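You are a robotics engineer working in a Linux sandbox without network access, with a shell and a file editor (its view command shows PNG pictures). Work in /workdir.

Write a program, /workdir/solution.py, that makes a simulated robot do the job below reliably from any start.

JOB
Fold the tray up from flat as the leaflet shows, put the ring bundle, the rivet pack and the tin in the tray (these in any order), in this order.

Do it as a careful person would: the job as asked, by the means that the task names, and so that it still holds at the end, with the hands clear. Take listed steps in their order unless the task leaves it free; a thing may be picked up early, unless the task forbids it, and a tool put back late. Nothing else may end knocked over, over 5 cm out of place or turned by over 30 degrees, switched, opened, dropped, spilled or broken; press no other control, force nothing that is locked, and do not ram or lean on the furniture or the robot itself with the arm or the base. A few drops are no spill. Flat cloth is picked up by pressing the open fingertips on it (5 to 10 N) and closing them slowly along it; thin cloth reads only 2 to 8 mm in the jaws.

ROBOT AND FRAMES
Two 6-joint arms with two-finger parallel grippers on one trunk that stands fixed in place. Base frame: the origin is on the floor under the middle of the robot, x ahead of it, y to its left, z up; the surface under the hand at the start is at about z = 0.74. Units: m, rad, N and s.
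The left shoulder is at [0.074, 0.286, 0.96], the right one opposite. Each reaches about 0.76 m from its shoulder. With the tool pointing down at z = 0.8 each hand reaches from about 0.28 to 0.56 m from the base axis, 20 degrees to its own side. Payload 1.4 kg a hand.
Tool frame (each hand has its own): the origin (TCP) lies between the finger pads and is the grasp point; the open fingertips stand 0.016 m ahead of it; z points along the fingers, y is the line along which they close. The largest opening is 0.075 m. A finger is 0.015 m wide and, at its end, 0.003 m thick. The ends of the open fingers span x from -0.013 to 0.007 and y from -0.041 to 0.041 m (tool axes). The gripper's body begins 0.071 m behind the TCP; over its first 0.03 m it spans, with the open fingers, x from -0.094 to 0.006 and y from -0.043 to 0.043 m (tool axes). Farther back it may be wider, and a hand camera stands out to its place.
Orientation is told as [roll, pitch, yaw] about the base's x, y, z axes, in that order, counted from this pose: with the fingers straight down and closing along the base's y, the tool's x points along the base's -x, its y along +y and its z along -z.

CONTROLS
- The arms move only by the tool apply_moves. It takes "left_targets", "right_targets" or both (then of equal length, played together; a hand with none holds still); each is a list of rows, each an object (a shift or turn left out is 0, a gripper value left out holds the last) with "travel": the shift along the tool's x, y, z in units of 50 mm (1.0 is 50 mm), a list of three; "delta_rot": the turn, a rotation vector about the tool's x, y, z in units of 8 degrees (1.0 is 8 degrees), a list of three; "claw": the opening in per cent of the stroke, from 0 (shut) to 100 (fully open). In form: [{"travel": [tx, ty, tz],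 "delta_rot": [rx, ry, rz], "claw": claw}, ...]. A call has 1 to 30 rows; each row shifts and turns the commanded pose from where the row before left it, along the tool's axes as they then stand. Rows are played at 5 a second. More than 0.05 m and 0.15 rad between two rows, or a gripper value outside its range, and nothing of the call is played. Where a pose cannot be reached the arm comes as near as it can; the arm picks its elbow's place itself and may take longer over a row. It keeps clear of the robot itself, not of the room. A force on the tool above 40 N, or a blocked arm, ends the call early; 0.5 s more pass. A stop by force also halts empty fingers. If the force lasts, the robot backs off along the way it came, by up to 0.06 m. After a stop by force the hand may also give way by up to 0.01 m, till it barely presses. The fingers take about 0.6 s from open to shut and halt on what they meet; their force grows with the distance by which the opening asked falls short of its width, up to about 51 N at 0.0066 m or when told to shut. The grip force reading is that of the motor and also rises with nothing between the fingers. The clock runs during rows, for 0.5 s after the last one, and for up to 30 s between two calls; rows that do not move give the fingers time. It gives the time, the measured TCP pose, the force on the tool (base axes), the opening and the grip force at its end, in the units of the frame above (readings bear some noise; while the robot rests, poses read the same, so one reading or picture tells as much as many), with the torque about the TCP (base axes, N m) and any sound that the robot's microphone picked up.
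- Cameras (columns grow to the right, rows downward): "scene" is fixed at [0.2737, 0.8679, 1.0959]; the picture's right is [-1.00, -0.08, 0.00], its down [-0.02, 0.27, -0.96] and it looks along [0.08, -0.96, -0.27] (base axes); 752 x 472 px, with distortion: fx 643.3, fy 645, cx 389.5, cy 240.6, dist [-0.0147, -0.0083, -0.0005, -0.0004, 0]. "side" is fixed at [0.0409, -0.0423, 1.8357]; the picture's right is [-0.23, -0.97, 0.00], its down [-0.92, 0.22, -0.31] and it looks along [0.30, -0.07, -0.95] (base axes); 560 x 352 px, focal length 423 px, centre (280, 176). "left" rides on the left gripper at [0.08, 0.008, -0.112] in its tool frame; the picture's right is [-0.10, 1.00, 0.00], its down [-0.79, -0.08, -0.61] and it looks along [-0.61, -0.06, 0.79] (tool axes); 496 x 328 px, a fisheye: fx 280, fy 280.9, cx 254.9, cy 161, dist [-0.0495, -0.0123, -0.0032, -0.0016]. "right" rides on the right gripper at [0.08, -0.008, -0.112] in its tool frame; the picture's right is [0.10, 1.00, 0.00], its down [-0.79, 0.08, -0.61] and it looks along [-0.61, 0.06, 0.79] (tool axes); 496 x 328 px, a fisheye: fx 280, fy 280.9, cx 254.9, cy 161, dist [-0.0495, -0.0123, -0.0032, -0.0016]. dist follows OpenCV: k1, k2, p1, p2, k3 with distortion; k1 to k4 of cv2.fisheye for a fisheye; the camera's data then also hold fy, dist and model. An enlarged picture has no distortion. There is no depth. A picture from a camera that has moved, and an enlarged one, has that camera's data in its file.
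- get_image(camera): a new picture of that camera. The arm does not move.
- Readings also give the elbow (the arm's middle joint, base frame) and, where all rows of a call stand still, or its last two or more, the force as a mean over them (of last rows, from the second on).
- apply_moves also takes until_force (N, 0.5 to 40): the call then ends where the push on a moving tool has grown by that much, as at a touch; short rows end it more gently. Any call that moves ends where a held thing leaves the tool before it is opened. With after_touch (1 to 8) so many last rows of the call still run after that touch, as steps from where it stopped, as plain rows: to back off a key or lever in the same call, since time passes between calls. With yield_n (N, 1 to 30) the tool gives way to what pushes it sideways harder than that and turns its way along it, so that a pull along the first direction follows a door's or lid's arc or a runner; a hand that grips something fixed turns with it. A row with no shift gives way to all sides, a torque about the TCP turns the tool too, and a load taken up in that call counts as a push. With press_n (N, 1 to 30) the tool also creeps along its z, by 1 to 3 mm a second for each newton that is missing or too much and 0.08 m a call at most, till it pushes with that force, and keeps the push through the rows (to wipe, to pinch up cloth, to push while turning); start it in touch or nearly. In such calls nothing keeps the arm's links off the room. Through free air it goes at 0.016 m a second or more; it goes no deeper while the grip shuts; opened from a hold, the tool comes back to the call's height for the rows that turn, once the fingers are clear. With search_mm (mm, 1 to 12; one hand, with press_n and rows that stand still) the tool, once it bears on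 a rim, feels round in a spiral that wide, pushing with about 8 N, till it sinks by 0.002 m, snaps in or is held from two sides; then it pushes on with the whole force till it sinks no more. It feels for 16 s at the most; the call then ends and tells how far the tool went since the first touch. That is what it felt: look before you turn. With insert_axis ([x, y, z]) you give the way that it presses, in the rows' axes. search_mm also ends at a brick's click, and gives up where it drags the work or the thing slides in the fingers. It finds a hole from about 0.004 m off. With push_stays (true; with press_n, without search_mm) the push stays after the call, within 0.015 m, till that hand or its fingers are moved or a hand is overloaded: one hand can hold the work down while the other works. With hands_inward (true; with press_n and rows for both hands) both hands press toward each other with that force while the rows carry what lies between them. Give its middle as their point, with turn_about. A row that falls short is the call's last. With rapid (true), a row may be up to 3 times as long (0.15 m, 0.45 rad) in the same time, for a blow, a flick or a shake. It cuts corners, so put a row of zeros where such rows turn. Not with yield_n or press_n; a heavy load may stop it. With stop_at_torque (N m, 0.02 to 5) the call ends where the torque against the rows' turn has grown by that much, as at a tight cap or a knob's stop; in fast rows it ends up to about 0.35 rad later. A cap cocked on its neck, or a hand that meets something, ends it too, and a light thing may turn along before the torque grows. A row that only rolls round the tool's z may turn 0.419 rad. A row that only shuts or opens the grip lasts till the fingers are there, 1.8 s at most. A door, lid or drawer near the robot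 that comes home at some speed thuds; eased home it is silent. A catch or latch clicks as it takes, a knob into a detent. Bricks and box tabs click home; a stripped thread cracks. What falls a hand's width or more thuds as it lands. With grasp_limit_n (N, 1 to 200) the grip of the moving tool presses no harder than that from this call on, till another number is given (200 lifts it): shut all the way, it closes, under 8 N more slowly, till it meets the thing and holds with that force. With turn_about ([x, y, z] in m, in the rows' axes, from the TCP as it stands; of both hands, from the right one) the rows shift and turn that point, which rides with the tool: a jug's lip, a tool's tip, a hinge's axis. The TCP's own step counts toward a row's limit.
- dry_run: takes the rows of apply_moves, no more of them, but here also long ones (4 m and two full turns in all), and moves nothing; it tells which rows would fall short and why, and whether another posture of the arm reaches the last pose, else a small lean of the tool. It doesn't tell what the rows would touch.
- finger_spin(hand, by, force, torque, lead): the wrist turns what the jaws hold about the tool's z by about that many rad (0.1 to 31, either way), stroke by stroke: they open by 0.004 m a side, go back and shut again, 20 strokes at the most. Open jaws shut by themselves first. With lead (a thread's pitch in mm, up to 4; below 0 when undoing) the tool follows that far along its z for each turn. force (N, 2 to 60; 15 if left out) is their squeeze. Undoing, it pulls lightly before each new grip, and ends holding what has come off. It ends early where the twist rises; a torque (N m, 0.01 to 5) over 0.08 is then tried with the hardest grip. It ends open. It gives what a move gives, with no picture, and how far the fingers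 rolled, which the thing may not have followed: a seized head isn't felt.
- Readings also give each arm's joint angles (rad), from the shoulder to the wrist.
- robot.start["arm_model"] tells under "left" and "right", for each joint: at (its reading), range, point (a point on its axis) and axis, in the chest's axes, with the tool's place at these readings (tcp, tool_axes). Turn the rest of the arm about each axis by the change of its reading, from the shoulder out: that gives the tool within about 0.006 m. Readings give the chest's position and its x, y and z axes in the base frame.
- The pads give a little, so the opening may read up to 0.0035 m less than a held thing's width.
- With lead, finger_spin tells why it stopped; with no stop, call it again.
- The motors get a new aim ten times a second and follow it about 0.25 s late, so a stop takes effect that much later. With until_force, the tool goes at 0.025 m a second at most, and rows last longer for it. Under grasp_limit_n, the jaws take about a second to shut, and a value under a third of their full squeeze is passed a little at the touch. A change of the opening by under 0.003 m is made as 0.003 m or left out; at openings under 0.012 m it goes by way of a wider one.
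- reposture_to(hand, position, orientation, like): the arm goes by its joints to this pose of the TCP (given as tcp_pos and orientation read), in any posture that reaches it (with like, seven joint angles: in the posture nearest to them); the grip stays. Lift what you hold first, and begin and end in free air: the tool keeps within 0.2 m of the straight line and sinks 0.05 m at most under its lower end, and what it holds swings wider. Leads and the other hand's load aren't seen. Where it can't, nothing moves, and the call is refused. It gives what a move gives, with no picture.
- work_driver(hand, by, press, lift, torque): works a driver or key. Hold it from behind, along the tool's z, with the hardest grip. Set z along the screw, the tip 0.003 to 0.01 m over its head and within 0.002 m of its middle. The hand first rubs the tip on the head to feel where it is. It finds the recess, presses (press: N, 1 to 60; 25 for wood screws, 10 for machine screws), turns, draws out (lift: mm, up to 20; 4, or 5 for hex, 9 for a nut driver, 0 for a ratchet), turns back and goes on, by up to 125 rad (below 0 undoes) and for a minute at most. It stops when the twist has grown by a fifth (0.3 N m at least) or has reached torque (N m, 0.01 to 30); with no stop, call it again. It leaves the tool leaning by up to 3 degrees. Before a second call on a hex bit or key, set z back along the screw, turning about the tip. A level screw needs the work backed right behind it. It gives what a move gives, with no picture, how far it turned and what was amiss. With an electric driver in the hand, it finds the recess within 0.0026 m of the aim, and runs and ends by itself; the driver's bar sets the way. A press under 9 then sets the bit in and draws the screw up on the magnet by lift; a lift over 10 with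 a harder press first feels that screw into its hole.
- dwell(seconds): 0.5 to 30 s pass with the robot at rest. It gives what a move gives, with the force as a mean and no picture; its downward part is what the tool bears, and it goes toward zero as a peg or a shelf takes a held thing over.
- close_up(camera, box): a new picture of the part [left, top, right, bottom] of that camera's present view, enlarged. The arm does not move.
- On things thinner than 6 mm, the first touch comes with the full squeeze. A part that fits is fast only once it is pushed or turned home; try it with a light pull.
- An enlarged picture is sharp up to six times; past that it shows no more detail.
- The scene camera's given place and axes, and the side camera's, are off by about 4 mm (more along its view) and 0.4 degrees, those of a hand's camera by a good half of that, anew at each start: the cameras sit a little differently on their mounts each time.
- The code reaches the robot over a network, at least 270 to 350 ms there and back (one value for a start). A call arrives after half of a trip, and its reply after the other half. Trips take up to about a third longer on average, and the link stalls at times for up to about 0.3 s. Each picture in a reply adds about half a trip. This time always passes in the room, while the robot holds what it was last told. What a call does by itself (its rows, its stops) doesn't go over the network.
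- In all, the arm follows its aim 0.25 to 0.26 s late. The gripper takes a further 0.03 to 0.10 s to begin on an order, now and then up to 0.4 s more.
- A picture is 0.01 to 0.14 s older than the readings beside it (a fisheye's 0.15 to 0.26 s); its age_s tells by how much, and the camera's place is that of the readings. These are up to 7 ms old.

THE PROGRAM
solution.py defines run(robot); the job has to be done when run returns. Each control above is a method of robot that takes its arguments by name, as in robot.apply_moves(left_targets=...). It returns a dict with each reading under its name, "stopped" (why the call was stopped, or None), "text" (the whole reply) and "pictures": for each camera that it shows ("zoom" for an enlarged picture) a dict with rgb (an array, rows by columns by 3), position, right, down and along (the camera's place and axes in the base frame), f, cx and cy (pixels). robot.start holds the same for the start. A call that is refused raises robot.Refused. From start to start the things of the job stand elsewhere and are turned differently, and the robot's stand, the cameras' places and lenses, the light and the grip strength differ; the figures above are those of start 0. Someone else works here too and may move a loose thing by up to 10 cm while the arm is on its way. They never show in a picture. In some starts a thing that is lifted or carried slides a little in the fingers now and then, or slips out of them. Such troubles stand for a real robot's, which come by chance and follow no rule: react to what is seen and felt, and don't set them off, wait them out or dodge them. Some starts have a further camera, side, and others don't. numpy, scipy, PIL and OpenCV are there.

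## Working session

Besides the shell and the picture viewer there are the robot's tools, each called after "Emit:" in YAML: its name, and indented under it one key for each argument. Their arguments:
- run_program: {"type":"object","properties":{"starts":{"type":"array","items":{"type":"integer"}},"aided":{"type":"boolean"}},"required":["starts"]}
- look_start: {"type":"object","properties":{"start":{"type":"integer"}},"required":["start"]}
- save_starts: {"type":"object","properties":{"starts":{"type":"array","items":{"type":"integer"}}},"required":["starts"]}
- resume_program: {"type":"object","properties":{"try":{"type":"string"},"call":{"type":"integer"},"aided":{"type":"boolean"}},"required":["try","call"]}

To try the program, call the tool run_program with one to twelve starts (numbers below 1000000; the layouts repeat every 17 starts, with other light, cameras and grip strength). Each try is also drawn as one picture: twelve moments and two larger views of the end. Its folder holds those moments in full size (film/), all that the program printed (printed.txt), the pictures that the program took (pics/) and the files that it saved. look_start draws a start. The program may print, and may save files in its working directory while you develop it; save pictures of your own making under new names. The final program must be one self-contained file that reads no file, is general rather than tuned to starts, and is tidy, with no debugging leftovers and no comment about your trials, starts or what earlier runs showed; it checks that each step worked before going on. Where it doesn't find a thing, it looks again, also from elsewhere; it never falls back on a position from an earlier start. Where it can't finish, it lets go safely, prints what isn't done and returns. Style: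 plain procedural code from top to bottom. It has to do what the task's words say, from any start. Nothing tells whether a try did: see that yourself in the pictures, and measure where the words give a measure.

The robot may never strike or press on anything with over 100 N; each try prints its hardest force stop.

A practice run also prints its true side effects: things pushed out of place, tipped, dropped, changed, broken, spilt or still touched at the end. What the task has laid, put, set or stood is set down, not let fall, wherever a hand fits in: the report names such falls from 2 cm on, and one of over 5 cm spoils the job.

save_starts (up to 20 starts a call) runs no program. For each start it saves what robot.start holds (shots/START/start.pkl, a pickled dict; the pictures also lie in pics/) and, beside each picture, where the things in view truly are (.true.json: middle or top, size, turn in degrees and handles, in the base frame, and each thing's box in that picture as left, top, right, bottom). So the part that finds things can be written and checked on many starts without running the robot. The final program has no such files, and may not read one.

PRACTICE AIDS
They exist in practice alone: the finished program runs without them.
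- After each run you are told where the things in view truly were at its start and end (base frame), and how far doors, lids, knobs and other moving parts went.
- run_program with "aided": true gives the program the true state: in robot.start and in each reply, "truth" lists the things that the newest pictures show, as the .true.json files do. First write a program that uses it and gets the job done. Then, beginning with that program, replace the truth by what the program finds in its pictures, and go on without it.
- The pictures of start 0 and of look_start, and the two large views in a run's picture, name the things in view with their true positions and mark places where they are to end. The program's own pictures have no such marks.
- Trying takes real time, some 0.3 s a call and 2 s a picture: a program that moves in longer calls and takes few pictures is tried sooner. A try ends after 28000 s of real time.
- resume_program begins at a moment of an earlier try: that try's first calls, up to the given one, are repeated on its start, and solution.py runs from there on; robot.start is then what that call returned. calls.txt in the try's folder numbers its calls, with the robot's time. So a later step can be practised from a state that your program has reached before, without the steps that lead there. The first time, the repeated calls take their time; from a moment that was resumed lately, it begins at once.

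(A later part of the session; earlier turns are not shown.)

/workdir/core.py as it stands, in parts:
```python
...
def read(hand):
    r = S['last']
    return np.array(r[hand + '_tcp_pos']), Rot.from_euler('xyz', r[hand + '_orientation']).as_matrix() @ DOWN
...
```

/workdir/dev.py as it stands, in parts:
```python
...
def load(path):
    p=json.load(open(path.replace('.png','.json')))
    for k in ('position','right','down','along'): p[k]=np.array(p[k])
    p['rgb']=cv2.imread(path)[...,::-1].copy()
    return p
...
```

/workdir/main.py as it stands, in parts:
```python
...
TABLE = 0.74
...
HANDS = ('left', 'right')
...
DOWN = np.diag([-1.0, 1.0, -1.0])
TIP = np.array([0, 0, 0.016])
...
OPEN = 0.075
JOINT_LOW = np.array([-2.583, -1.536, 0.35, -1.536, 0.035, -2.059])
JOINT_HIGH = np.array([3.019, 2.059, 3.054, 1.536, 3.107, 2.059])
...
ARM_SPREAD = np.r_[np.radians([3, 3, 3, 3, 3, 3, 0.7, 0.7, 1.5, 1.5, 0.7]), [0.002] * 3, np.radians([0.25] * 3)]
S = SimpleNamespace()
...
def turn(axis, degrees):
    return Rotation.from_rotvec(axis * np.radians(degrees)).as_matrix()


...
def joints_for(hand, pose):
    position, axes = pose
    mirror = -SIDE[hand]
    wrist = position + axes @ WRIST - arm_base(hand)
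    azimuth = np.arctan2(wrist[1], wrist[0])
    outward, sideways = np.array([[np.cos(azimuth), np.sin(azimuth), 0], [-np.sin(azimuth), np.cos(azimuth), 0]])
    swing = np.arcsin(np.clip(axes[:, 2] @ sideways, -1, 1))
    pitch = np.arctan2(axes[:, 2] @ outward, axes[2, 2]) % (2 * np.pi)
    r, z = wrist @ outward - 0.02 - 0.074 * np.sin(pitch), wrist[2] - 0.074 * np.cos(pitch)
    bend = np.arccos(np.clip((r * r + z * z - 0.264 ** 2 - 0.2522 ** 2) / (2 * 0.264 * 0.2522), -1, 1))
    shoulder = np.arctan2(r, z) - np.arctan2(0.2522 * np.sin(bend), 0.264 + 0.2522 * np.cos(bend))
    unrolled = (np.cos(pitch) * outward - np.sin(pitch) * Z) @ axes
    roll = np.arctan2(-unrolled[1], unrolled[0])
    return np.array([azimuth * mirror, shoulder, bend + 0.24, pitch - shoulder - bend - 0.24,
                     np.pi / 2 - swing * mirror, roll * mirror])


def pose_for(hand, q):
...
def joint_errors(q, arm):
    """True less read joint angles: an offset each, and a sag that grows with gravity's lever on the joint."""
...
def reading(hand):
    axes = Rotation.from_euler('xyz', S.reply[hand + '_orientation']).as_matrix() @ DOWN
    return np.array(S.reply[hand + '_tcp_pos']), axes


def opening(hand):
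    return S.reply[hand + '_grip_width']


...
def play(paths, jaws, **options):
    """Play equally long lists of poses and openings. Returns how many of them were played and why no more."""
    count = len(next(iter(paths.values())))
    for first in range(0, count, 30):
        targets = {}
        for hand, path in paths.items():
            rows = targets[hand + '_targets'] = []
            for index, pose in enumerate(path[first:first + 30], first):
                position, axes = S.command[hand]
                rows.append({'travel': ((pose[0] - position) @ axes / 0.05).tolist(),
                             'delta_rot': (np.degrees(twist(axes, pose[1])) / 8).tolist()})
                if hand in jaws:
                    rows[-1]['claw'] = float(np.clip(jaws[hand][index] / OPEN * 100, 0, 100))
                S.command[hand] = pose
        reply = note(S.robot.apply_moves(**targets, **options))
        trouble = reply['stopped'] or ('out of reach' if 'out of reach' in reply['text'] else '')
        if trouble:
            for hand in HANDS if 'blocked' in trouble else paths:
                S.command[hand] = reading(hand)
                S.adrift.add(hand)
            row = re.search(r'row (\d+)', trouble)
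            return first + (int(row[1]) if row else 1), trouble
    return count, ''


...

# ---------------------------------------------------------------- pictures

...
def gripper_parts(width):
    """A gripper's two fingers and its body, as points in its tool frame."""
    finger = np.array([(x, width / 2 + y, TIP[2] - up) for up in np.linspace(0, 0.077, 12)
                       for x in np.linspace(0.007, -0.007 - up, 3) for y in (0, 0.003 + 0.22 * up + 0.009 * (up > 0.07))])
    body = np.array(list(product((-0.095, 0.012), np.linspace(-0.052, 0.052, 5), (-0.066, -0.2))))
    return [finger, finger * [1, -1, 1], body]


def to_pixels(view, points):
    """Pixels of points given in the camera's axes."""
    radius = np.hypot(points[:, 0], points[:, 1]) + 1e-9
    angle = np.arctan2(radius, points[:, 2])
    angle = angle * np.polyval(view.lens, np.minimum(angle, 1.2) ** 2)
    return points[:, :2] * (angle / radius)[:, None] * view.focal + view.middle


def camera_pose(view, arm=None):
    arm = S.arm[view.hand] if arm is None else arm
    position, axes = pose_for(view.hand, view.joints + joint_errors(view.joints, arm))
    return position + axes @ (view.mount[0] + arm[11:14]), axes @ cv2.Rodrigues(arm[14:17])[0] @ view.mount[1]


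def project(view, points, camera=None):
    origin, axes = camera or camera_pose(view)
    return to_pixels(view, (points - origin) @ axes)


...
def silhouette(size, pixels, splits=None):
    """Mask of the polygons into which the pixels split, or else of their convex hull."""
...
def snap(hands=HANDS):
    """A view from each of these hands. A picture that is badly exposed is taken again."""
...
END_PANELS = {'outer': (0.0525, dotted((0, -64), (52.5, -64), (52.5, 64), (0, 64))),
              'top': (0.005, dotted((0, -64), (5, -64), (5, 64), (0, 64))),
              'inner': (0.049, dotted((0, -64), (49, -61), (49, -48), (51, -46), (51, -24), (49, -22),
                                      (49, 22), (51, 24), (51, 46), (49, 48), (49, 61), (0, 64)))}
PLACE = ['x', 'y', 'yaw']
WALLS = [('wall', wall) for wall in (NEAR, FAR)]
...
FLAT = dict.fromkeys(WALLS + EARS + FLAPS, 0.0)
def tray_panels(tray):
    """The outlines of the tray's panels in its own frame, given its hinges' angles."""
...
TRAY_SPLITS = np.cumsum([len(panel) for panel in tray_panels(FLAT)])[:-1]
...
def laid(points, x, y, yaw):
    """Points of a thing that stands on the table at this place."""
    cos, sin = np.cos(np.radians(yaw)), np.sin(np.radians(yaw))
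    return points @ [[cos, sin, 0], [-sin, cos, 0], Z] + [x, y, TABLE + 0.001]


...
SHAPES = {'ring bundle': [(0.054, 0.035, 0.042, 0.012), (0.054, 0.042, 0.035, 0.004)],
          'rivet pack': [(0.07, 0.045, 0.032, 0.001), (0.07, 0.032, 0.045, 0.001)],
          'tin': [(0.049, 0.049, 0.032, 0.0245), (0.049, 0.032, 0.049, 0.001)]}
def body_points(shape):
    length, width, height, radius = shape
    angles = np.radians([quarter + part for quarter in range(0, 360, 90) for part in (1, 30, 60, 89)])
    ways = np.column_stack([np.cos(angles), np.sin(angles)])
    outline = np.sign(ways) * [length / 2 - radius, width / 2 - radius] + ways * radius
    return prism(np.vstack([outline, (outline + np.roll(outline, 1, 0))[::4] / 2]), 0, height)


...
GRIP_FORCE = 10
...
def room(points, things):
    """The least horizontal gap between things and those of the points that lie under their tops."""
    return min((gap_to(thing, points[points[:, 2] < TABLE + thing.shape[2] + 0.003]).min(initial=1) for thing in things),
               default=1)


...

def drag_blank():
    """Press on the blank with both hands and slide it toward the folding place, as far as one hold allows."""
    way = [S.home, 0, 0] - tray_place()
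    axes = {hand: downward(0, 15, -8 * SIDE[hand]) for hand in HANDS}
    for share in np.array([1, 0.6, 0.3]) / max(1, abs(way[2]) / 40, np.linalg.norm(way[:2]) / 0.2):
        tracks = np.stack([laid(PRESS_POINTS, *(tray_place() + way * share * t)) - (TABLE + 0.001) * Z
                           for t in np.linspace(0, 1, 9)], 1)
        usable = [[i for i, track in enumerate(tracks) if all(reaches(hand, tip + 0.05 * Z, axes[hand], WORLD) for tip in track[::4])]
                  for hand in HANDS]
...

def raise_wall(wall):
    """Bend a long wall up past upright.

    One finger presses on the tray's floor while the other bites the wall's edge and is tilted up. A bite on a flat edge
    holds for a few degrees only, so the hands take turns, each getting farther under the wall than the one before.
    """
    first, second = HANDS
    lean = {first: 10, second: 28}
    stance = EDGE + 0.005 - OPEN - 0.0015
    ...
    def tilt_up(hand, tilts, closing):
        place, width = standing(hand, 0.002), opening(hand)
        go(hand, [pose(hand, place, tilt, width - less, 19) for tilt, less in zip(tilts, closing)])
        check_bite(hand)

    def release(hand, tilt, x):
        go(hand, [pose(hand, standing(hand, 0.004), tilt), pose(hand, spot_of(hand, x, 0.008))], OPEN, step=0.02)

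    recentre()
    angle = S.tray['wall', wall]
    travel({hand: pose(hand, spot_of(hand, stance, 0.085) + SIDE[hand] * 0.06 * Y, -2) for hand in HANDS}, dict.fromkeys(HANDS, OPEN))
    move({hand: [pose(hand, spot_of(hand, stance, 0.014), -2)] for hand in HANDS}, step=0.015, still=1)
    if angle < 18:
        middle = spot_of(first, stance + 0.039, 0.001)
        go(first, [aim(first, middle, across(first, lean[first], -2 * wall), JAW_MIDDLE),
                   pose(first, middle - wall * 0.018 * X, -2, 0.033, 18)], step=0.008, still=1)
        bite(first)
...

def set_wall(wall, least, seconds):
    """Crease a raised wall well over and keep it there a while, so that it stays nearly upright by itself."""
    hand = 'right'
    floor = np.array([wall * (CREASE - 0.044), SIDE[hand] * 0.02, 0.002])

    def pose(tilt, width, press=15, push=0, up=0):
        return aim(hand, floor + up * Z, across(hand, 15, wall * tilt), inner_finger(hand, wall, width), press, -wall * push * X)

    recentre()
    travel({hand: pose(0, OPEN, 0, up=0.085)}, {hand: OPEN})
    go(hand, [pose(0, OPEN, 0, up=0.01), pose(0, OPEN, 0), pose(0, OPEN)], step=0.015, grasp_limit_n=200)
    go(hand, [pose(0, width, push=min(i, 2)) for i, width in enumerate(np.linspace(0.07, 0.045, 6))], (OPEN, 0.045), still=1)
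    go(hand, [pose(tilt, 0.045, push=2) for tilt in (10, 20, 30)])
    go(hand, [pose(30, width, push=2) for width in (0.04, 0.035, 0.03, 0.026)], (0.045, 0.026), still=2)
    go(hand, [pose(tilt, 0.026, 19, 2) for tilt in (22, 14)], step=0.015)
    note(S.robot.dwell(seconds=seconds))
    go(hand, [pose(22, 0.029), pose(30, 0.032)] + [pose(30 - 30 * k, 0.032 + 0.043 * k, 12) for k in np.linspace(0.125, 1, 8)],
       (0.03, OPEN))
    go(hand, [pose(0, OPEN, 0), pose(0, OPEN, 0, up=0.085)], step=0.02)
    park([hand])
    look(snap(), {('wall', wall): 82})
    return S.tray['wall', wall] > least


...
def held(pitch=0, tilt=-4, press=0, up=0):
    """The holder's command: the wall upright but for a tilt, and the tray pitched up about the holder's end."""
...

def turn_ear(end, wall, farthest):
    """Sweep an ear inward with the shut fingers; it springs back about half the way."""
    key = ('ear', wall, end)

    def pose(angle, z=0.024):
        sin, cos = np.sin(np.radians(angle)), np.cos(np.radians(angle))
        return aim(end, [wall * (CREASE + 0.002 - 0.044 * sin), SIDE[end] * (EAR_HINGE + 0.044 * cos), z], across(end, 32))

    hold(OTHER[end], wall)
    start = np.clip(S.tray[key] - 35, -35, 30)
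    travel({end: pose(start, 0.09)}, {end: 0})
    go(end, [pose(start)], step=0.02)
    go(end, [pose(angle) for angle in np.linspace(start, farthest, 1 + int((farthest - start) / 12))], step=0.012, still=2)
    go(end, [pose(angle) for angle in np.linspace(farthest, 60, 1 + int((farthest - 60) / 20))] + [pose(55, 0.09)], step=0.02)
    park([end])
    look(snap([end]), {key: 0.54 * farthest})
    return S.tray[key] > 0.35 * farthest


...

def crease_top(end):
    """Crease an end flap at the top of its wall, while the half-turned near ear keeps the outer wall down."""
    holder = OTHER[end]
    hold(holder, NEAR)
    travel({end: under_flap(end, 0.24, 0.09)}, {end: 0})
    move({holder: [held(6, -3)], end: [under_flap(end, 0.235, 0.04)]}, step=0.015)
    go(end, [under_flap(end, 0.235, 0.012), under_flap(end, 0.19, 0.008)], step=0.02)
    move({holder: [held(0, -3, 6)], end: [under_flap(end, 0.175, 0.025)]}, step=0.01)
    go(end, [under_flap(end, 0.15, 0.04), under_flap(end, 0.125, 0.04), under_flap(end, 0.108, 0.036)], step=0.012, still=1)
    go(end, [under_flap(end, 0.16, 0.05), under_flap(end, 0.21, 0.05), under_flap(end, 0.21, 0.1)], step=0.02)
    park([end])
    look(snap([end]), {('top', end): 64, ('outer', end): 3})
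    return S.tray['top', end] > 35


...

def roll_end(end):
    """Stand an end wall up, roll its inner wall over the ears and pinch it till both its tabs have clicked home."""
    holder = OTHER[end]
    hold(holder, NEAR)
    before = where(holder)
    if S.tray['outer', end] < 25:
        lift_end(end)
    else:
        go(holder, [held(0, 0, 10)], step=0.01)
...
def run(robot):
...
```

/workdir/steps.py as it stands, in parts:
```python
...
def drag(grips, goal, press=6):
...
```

```bash
cd /workdir; cat > fake.py <<'E'
import sys,pickle,json,time,inspect,collections
exec(open('main.py').read())
from scipy.spatial.distance import cdist
np.set_printoptions(precision=3,suppress=True,linewidth=200)
EDGES={0:.19,4:.14,5:.14,15:.14,8:.29,6:.24,13:.24,14:.24,7:.24,16:.24}
def handpts(w):
    g=gripper_parts(w); cam=np.array([(0.08+a,b,-0.112+c) for a in(-.03,.025) for b in(-.025,.025) for c in(-.025,.025)])
    body=np.array(list(product(np.linspace(-.094,.006,5),np.linspace(-.045,.045,4),(-.071,-.1))))
    tube=np.array([(-.044+.035*np.cos(a),.035*np.sin(a),z) for a in np.linspace(0,6.28,9)[:-1] for z in(-.13,-.16,-.2)])
    return np.vstack([g[0][::2],g[1][::2],body,cam,tube])
class Fake:
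    class Refused(Exception): pass
    def __init__(s,k,seed=0):
        st=pickle.load(open(f'shots/{k}/start.pkl','rb')); s.pic=st['pictures']; s.start={a:b for a,b in st.items() if a!='pictures'}
        T={t['name']:t for c in ('scene','left','right') for t in json.load(open(f'shots/{k}/pics/000_{c}.true.json'))['things']}
        s.tray=dict(FLAT,x=T['tray']['centre'][0],y=T['tray']['centre'][1],yaw=T['tray']['yaw']%180-90)
        s.things={n:SimpleNamespace(place=np.r_[T[n]['centre'][:2],T[n]['yaw']],shape=SHAPES[n][0],z=0) for n in SHAPES}
        S.chest=np.array([0,0,.96]); S.reply=st; s.cmd={h:reading(h) for h in HANDS}; s.w=dict.fromkeys(HANDS,OPEN)
        s.mount={h:((s.pic[h]['position']-s.cmd[h][0])@s.cmd[h][1],s.cmd[h][1].T@np.column_stack([s.pic[h][a] for a in('right','down','along')])) for h in HANDS}
        rg=np.random.default_rng(k+seed); s.arm={h:rg.normal(size=17)*ARM_SPREAD*.8 for h in HANDS}; s.edge=EDGES.get(k,.19)
        s.t=0; s.held={}; s.stat=collections.defaultdict(lambda:[9,9,9]); s.limit=200; s.heard=None; s.pics=0; s.bad=set(); s.drag=None
    def true(s,h):
        q=joints_for(h,s.cmd[h]); p,R=pose_for(h,q+joint_errors(q,s.arm[h])); up=max(0,TABLE+.002-(p+R@TIP)[2]); return p+up*Z,R,up
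    def reply(s):
        r={'stopped':None,'text':'','clock':s.t}
        for h in HANDS:
            p,R=s.cmd[h]; r[h+'_tcp_pos']=p+s.true(h)[2]*Z; r[h+'_orientation']=Rotation.from_matrix(R@DOWN).as_euler('xyz'); r[h+'_grip_width']=s.w[h]
        if s.heard: r['heard']=s.heard; s.heard=None
        return r
    def dwell(s,seconds): s.t+=seconds; return s.reply()
    def apply_moves(s,grasp_limit_n=None,**tg):
        st=[f for f in inspect.stack(0) if f.function not in('apply_moves','play','move','go','travel','settle','wrap')][0]; tag=f'{st.function}:{st.lineno}'
        s.limit=grasp_limit_n or s.limit; n=len(next(iter(tg.values()))); assert 1<=n<=30,n; s.t+=n*.2+.9
        for i in range(n):
            for k,rows in tg.items():
                h=k[:-8]; r=rows[i]; p,R=s.cmd[h]; assert len(rows)==n
                assert np.linalg.norm(r['travel'])<=1 and np.linalg.norm(r['delta_rot'])*np.radians(8)<=.15,(tag,r)
                s.cmd[h]=p+R@np.array(r['travel'])*.05,R@Rotation.from_rotvec(np.radians(r['delta_rot'])*8).as_matrix()
                q=joints_for(h,s.cmd[h]); s.stat[tag][0]=min(s.stat[tag][0],(q-JOINT_LOW).min(),(JOINT_HIGH-q).min())
                p,R,up=s.true(h); tip=p+R@TIP
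                if 'claw' in r:
                    s.w[h]=r['claw']*.00075
                    if r['claw']==0 and s.limit==9 and tip[2]<.76: s.w[h]=.065
                    if r['claw']>0: 
                        if h in s.held: s.held.pop(h)[0].z=0
                    elif s.limit==GRIP_FORCE:
                        for t in s.things.values():
                            if np.linalg.norm(t.place[:2]-tip[:2])<.012 and tip[2]<.77: s.w[h]=t.shape[1]; s.held[h]=(t,t.place[2]-np.degrees(np.arctan2(R[1,1],R[0,1])),tip[2])
                if h in s.held:
                    t,d,z=s.held[h]; t.place=np.r_[tip[:2],d+np.degrees(np.arctan2(R[1,1],R[0,1]))]; t.z=tip[2]-z
            P={h:s.true(h) for h in HANDS}; pts={h:P[h][0]+handpts(s.w[h])@P[h][1].T for h in HANDS}
            s.stat[tag][1]=min(s.stat[tag][1],cdist(*pts.values()).min())
            for nme,t in s.things.items():
                if np.min([np.linalg.norm((P[h][0])[:2]-t.place[:2]) for h in HANDS])>.02: s.stat[tag][2]=min(s.stat[tag][2],room(np.vstack(list(pts.values())),[t]))
            tips=np.array([(P[h][0]+P[h][1]@TIP)[:2] for h in HANDS])
            if st.function=='drag_blank' and min(P[h][2] for h in HANDS)>.003:
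                if s.drag is not None:
                    a=lambda v:np.degrees(np.arctan2(*(v[0]-v[1])[::-1])); d=a(tips)-a(s.drag)
                    s.tray['x'],s.tray['y']=tips.mean(0)+turn(Z,d)[:2,:2]@([s.tray['x'],s.tray['y']]-s.drag.mean(0)); s.tray['yaw']+=d
                s.drag=tips
            else: s.drag=None
        if st.function=='roll_end' and n==5 and s.w[h]<.004 and s.w[h]>0: s.heard='click, click'; s.tray.update({(p,h):90 for p in END_PANELS}); s.tray.update({w:90 for w in WALLS})
        return s.reply()
    def get_image(s,camera):
        h=camera; s.t+=.5; s.pics+=1; r=s.reply(); pic=dict(s.pic[h]); p=r[h+'_tcp_pos']; R=s.cmd[h][1]; A=R@s.mount[h][1]
        pic.update(position=p+R@s.mount[h][0],right=A[:,0],down=A[:,1],along=A[:,2])
        v=SimpleNamespace(hand=h,joints=joints_for(h,(p,R)),mount=s.mount[h],lens=np.r_[np.array(pic['dist'])[::-1],1],focal=np.array([pic['f'],pic['fy']]),middle=np.array([pic['cx'],pic['cy']]))
        cam=camera_pose(v,s.arm[h]); im=np.full((328,496,3),(25,35,30),np.uint8); sz=im.shape[:2]
        for x0,y0 in product(np.arange(s.edge,.9,.1),np.arange(-.46,.9,.1)):
            q=np.array([(x0+a,y0+b,TABLE) for a in(0,.05,.102) for b in(0,.05,.102)])
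            if ((q-cam[0])@cam[1])[:,2].min()>0.01: im[silhouette(sz,project(v,q,cam))>0]=(190,198,200)
        im[silhouette(sz,project(v,laid(np.vstack(tray_panels(s.tray)),*[s.tray[k] for k in PLACE]),cam),TRAY_SPLITS)>0]=(168,143,110)
        for (n,t),c in zip(s.things.items(),((25,25,25),(40,75,55),(150,55,52))):
            q=laid(body_points(t.shape),*t.place)+t.z*Z
            if ((q-cam[0])@cam[1])[:,2].min()>0.01: im[silhouette(sz,project(v,q,cam))>0]=c
        for part in gripper_parts(s.w[h]): im[silhouette(sz,to_pixels(v,(part-v.mount[0])@v.mount[1]))>0]=45
        pic['rgb']=im; r['pictures']={h:pic}; return r
_look=look
def look(views,moved=None):
    st=inspect.stack(0)[1].function
    if st in('raise_wall','set_wall','turn_ear','crease_top','hold','recentre'):
        F.tray.update(moved)
        if st=='hold': F.tray.update(x=S.tray['x'],y=S.tray['y'],yaw=S.tray['yaw'])
        views=snap([v.hand for v in views]); F.t-=.5*len(views); F.pics-=len(views)
    t=time.process_time(); _look(views,moved); E.append([abs(S.tray[k]-F.tray[k])*(1000 if k in 'xy' else 1) for k in PLACE]+[max([abs(S.tray[k]-F.tray[k]) for k in moved or PLACE]),time.process_time()-t])
for k in map(int,sys.argv[1:]):
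    F=Fake(k); E=[]; t0=time.process_time(); run(F)
    print(k,'sim %.0f cpu %.0f pics %d home %.3f'%(F.t,time.process_time()-t0,F.pics,S.home),'look err',np.round(np.max(E,0),1) if E else '',[np.round((t.place[:2]-[F.tray['x'],F.tray['y']])*1000).tolist() for t in F.things.values()])
    for tag,v in F.stat.items():
        if v[0]<.03 or v[1]<.03 or v[2]<.004: print('    ',tag,np.round(v,3))
E
(python3 fake.py 0 8 > f1.txt 2>&1 &) ; python3 fake.py 12 14 > f2.txt 2>&1; sleep 3; cat f1.txt f2.txt
```

```text
Stopped: could not bring the blank to the folding place. Not done: fold the tray; put the ring bundle in the tray; put the rivet pack in the tray; put the tin in the tray.
12 sim 314 cpu 96 pics 50 home 0.355 look err  [[54.0, 439.0], [74.0, -366.0], [-66.0, -266.0]]
The tray is folded and the three things are in it.
14 sim 657 cpu 33 pics 64 home 0.371 look err [1.1 2.5 0.3 3.7 0.1] [[3.0, 55.0], [-2.0, -49.0], [0.0, 5.0]]
```

```bash
cd /workdir && cat f1.txt | tail -60 && wc -l src/*.py && cat build.sh
```

```text
Stopped: could not bring the blank to the folding place. Not done: fold the tray; put the ring bundle in the tray; put the rivet pack in the tray; put the tin in the tray.
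0 sim 286 cpu 101 pics 48 home 0.355 look err  [[173.0, 287.0], [195.0, -414.0], [-89.0, -436.0]]
The tray is folded and the three things are in it.
8 sim 620 cpu 32 pics 62 home 0.421 look err [1.  1.8 0.3 0.6 0.1] [[2.0, 54.0], [-1.0, -50.0], [0.0, 3.0]]
  290 src/a_motion.py
  396 src/b_vision.py
  272 src/c_things.py
  371 src/d_fold.py
 1329 total
#!/bin/bash
# ./build.sh -> dev solution (with devtail);  ./build.sh final -> clean solution
cd /workdir; cat src/a_motion.py src/b_vision.py src/c_things.py src/d_fold.py > main.py
if [ "$1" = final ]; then cp main.py solution.py; else cat main.py devtail.py > solution.py; fi
python3 -m py_compile solution.py
```

```bash
cd /workdir && cat src/a_motion.py
```

```text
"""Fold a roll-end card tray up from its flat blank, then put the ring bundle, the rivet pack and the tin in it.

Lengths are in metres and angles in degrees, but for joint angles. The tray's frame has its origin on the table under
the middle of the tray's floor, x across the long walls, y toward the ends and z up. A long wall is named by the sign
of its x (NEAR or FAR), an end by the hand on its side. All seeing is done with the two hand cameras.
"""
import re
from itertools import product
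from types import SimpleNamespace

import cv2
import numpy as np
from scipy.spatial.transform import Rotation

X, Y, Z = np.eye(3)
TABLE = 0.74
WORLD = (TABLE * Z, np.eye(3))
HANDS = ('left', 'right')
SIDE = {'left': 1, 'right': -1}
OTHER = {'left': 'right', 'right': 'left'}
NEAR, FAR = -1, 1

DOWN = np.diag([-1.0, 1.0, -1.0])
TIP = np.array([0, 0, 0.016])
WRIST = np.array([-0.044, 0, -0.166])
OPEN = 0.075
JOINT_LOW = np.array([-2.583, -1.536, 0.35, -1.536, 0.035, -2.059])
JOINT_HIGH = np.array([3.019, 2.059, 3.054, 1.536, 3.107, 2.059])
JOINT_STIFFNESS = np.array([80.0, 80, 80, 11, 11, 10])
# How far an arm may be off its readings: six joint offsets, five sags under gravity, its camera's shift and turn.
ARM_SPREAD = np.r_[np.radians([3, 3, 3, 3, 3, 3, 0.7, 0.7, 1.5, 1.5, 0.7]), [0.002] * 3, np.radians([0.25] * 3)]

S = SimpleNamespace()


class Snag(Exception):
    """A step went wrong and may be tried again."""


# ---------------------------------------------------------------- arm geometry

def turn(axis, degrees):
    return Rotation.from_rotvec(axis * np.radians(degrees)).as_matrix()


def twist(a, b):
    """Rotation vector from axes a to axes b, in a."""
    return Rotation.from_matrix(a.T @ b).as_rotvec()


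def between(a, b, share):
    return a[0] + (b[0] - a[0]) * share, a[1] @ Rotation.from_rotvec(twist(a[1], b[1]) * share).as_matrix()


def downward(yaw=0, lean=0, side=0):
    """Tool axes: fingers down, leaning toward the camera by lean and along the jaws by side, then turned by yaw."""
    return turn(Z, yaw) @ turn(X, side) @ turn(Y, -lean) @ DOWN


def across(hand, lean=0, tilt=0):
    """Jaws across the long walls, the hand leaning toward its own end and tilted toward -x."""
    return turn(Y, -tilt) @ downward(-90 * SIDE[hand], lean)


def along(hand, lean=0):
    """Jaws across the end walls, the hand leaning toward its own end."""
    return downward(side=-SIDE[hand] * lean)


def arm_base(hand):
    return S.chest + [0.06, 0.3 * SIDE[hand], 0]


def joints_for(hand, pose):
    position, axes = pose
    mirror = -SIDE[hand]
    wrist = position + axes @ WRIST - arm_base(hand)
    azimuth = np.arctan2(wrist[1], wrist[0])
    outward, sideways = np.array([[np.cos(azimuth), np.sin(azimuth), 0], [-np.sin(azimuth), np.cos(azimuth), 0]])
    swing = np.arcsin(np.clip(axes[:, 2] @ sideways, -1, 1))
    pitch = np.arctan2(axes[:, 2] @ outward, axes[2, 2]) % (2 * np.pi)
    r, z = wrist @ outward - 0.02 - 0.074 * np.sin(pitch), wrist[2] - 0.074 * np.cos(pitch)
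    bend = np.arccos(np.clip((r * r + z * z - 0.264 ** 2 - 0.2522 ** 2) / (2 * 0.264 * 0.2522), -1, 1))
    shoulder = np.arctan2(r, z) - np.arctan2(0.2522 * np.sin(bend), 0.264 + 0.2522 * np.cos(bend))
    unrolled = (np.cos(pitch) * outward - np.sin(pitch) * Z) @ axes
    roll = np.arctan2(-unrolled[1], unrolled[0])
    return np.array([azimuth * mirror, shoulder, bend + 0.24, pitch - shoulder - bend - 0.24,
                     np.pi / 2 - swing * mirror, roll * mirror])


def pose_for(hand, q):
    mirror = -SIDE[hand]
    azimuth, pitch, swing, roll = q[0] * mirror, q[1] + q[2] + q[3], (np.pi / 2 - q[4]) * mirror, q[5] * mirror
    outward, sideways = np.array([[np.cos(azimuth), np.sin(azimuth), 0], [-np.sin(azimuth), np.cos(azimuth), 0]])
    slopes = np.array([q[1], q[1] + q[2] - 0.24, pitch, pitch + np.pi / 2])
    upper, fore, link, x = np.outer(np.sin(slopes), outward) + np.outer(np.cos(slopes), Z)
    y, z = np.cos(swing) * sideways - np.sin(swing) * link, np.cos(swing) * link + np.sin(swing) * sideways
    axes = np.array([np.cos(roll) * x + np.sin(roll) * y, np.cos(roll) * y - np.sin(roll) * x, z]).T
    return arm_base(hand) + 0.02 * outward + 0.264 * upper + 0.2522 * fore + 0.074 * link - axes @ WRIST, axes


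def joint_errors(q, arm):
    """True less read joint angles: an offset each, and a sag that grows with gravity's lever on the joint."""
    pitch = q[1] + q[2] + q[3]
    wrist = np.sin(pitch) * (0.55 + 0.45 * np.sin(q[4]))
    elbow = 0.25 * wrist + np.sin(q[1] + q[2] - 0.24)
    roll = np.sin(pitch) * np.sin(q[5]) + np.cos(pitch) * np.cos(q[4]) * np.cos(q[5])
    return arm[:6] + np.r_[0, arm[6:11] * [0.6 * elbow + np.sin(q[1]), elbow, wrist, np.cos(pitch) * np.cos(q[4]), roll]]


def reading(hand):
    axes = Rotation.from_euler('xyz', S.reply[hand + '_orientation']).as_matrix() @ DOWN
    return np.array(S.reply[hand + '_tcp_pos']), axes


def opening(hand):
    return S.reply[hand + '_grip_width']


def true_pose(hand):
    q = joints_for(hand, reading(hand))
    position, axes = pose_for(hand, q + joint_errors(q, S.arm[hand]))
    return position + S.tip_rise[hand] * Z, axes


def tray_frame():
    return np.array([S.tray['x'], S.tray['y'], TABLE]), turn(Z, S.tray['yaw'])


def where(hand, point=TIP, frame=None):
    """Where a point of the tool is, in the tray's frame unless another is given."""
    origin, frame_axes = frame or tray_frame()
    position, axes = true_pose(hand)
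    return (position + axes @ point - origin) @ frame_axes


def aim_joints(hand, place, axes, point=TIP, frame=None):
    origin, frame_axes = frame or tray_frame()
    axes = frame_axes @ axes
    q = joints_for(hand, (origin + frame_axes @ place - axes @ point - S.tip_rise[hand] * Z, axes))
    return q - joint_errors(q, S.arm[hand])


def reaches(hand, place, axes, frame=None):
    q = aim_joints(hand, place, axes, TIP, frame)
    return min((q - JOINT_LOW).min(), (JOINT_HIGH - q).min()) > 0.07


def aim(hand, place, axes, point=TIP, press=0, push=0, frame=None):
    """The command that brings a point of the tool to a place and makes the soft joints press down and push there."""
    q = aim_joints(hand, place, axes, point, frame)
    force = (frame or tray_frame())[1] @ (push - press * Z)
    if force.any():
        work = [(p + a @ point) @ force for p, a in (pose_for(hand, q + 1e-5 * e) for e in np.eye(7, 6))]
        q = q + (np.array(work[:6]) - work[6]) / 1e-5 / JOINT_STIFFNESS
    return pose_for(hand, q)


# ---------------------------------------------------------------- moving

def note(reply):
    """Keep a reply's readings and count the clicks heard."""
    S.reply = {**S.reply, **reply}
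    S.clicks += str(reply.get('heard')).count('click')
    return reply


def play(paths, jaws, **options):
    """Play equally long lists of poses and openings. Returns how many of them were played and why no more."""
    count = len(next(iter(paths.values())))
    for first in range(0, count, 30):
        targets = {}
        for hand, path in paths.items():
            rows = targets[hand + '_targets'] = []
            for index, pose in enumerate(path[first:first + 30], first):
                position, axes = S.command[hand]
                rows.append({'travel': ((pose[0] - position) @ axes / 0.05).tolist(),
                             'delta_rot': (np.degrees(twist(axes, pose[1])) / 8).tolist()})
                if hand in jaws:
                    rows[-1]['claw'] = float(np.clip(jaws[hand][index] / OPEN * 100, 0, 100))
                S.command[hand] = pose
        reply = note(S.robot.apply_moves(**targets, **options))
        trouble = reply['stopped'] or ('out of reach' if 'out of reach' in reply['text'] else '')
        if trouble:
            for hand in HANDS if 'blocked' in trouble else paths:
                S.command[hand] = reading(hand)
                S.adrift.add(hand)
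            row = re.search(r'row (\d+)', trouble)
            return first + (int(row[1]) if row else 1), trouble
    return count, ''


def rows_between(starts, ends, step):
    need = max(max(np.linalg.norm(ends[hand][0] - starts[hand][0]) / step,
                   np.linalg.norm(twist(starts[hand][1], ends[hand][1])) / min(0.12, 6 * step)) for hand in ends)
    count = max(int(np.ceil(need - 1e-6)), 1)
    return {hand: [between(starts[hand], ends[hand], (i + 1) / count) for i in range(count)] for hand in ends}


def move(goals, jaws=None, step=0.03, still=0, carrying=False, **options):
    """Move hands in straight lines through their lists of commands. An opening may be a pair, from and to."""
    paths, last = {hand: [] for hand in goals}, S.command
    for index in range(max(map(len, goals.values()))):
        ends = {hand: goal[min(index, len(goal) - 1)] for hand, goal in goals.items()}
        for hand, rows in rows_between(last, ends, step).items():
            paths[hand] += rows
        last = ends
    moving = len(next(iter(paths.values())))
    paths = {hand: path + [last[hand]] * still for hand, path in paths.items()}
    jaws = {hand: np.interp(range(moving + still), [0, max(moving, 1)], np.broadcast_to(width, 2))
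            for hand, width in (jaws or {}).items()}
    for _ in range(3):
        played, trouble = play(paths, jaws, **options)
        if not trouble:
            return
        if carrying or not ('left the tool' in trouble or 'blocked' in trouble):
            break
        played = min(played, len(next(iter(paths.values()))) - 1)
        lead = rows_between(S.command, {hand: path[played] for hand, path in paths.items()}, 0.02)
        paths = {hand: lead[hand] + path[played + 1:] for hand, path in paths.items()}
        jaws = {hand: np.r_[[width[played]] * len(lead[hand]), width[played + 1:]] for hand, width in jaws.items()}
    raise Snag(trouble)


def go(hand, goals, jaws=None, **options):
    move({hand: goals}, None if jaws is None else {hand: jaws}, **options)


def settle(goals):
    """In free air, take up what the hands have fallen short of their commands."""
    for attempt in range(4):
        gaps = {hand: np.linalg.norm(reading(hand)[0] - goal[0]) + 0.15 * np.linalg.norm(twist(reading(hand)[1], goal[1]))
                for hand, goal in goals.items()}
        off = [hand for hand in goals if gaps[hand] > (0.004 if hand in S.adrift else 0.007)]
        S.adrift -= set(goals)
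        if not off or attempt and max(gaps.values()) < 0.009:
            return
        S.command.update({hand: reading(hand) for hand in off})
        move({hand: [goals[hand]] for hand in off}, step=0.02, still=1)
    raise Snag('a hand does not get to its place')


def travel(goals, jaws=None):
    """Move hands through free air by their joints, never sagging under the straight line."""
    paths = {}
    for hand, goal in goals.items():
        start = S.command[hand]
        q_start, q_goal = joints_for(hand, start), joints_for(hand, goal)
        paths[hand] = []
        for share in np.linspace(0, 1, 41):
            position, axes = pose_for(hand, q_start + (q_goal - q_start) * share)
            position[2] = max(position[2], start[0][2] + (goal[0][2] - start[0][2]) * share - 0.01)
            paths[hand].append((position, axes))
    length = max(sum(max(np.linalg.norm(b[0] - a[0]) / 0.03, np.linalg.norm(twist(a[1], b[1])) / 0.11)
                     for a, b in zip(path, path[1:])) for path in paths.values())
    picks = np.linspace(0, 40, min(int(length) + 2, 41)).round().astype(int)[1:]
    move({hand: [path[i] for i in picks] for hand, path in paths.items()}, jaws, step=0.04, still=1)
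    settle(goals)


def park(hands=HANDS):
    """Bring hands over their ends of the folding place, from where their cameras see the tray."""
    travel({hand: aim(hand, [S.home, SIDE[hand] * 0.19, 0.14], across(hand, 5), frame=WORLD) for hand in hands},
           dict.fromkeys(hands, 0))


def stand_aside(hands=HANDS):
    goals = {hand: aim(hand, [0.28, SIDE[hand] * 0.33, 0.18], downward(), frame=WORLD) for hand in hands}
    if any(np.linalg.norm(goal[0] - S.command[hand][0]) > 0.02 for hand, goal in goals.items()):
        travel(goals)


def back_off():
    """Let go of everything and draw the hands up out of the work."""
    S.holding = None
    for hand in HANDS:
        S.command[hand] = position, axes = reading(hand)
        S.adrift.add(hand)
        low = TABLE + 0.11 - position[2]
        if low > 0:
            width = min(opening(hand) + 0.03, OPEN)
            go(hand, [], width, still=4)
            drawn = position - axes[:, 2] * min(low, 0.06)
            go(hand, [(drawn, axes), (np.r_[drawn[:2], TABLE + 0.11], axes)], width, step=0.015)


def touch_off(hand, point, height):
    """Correct a hand's height from a fingertip that is known to press on something this high."""
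    S.tip_rise[hand] += np.clip(0.6 * (height - where(hand, point)[2]), -0.004, 0.004)
```

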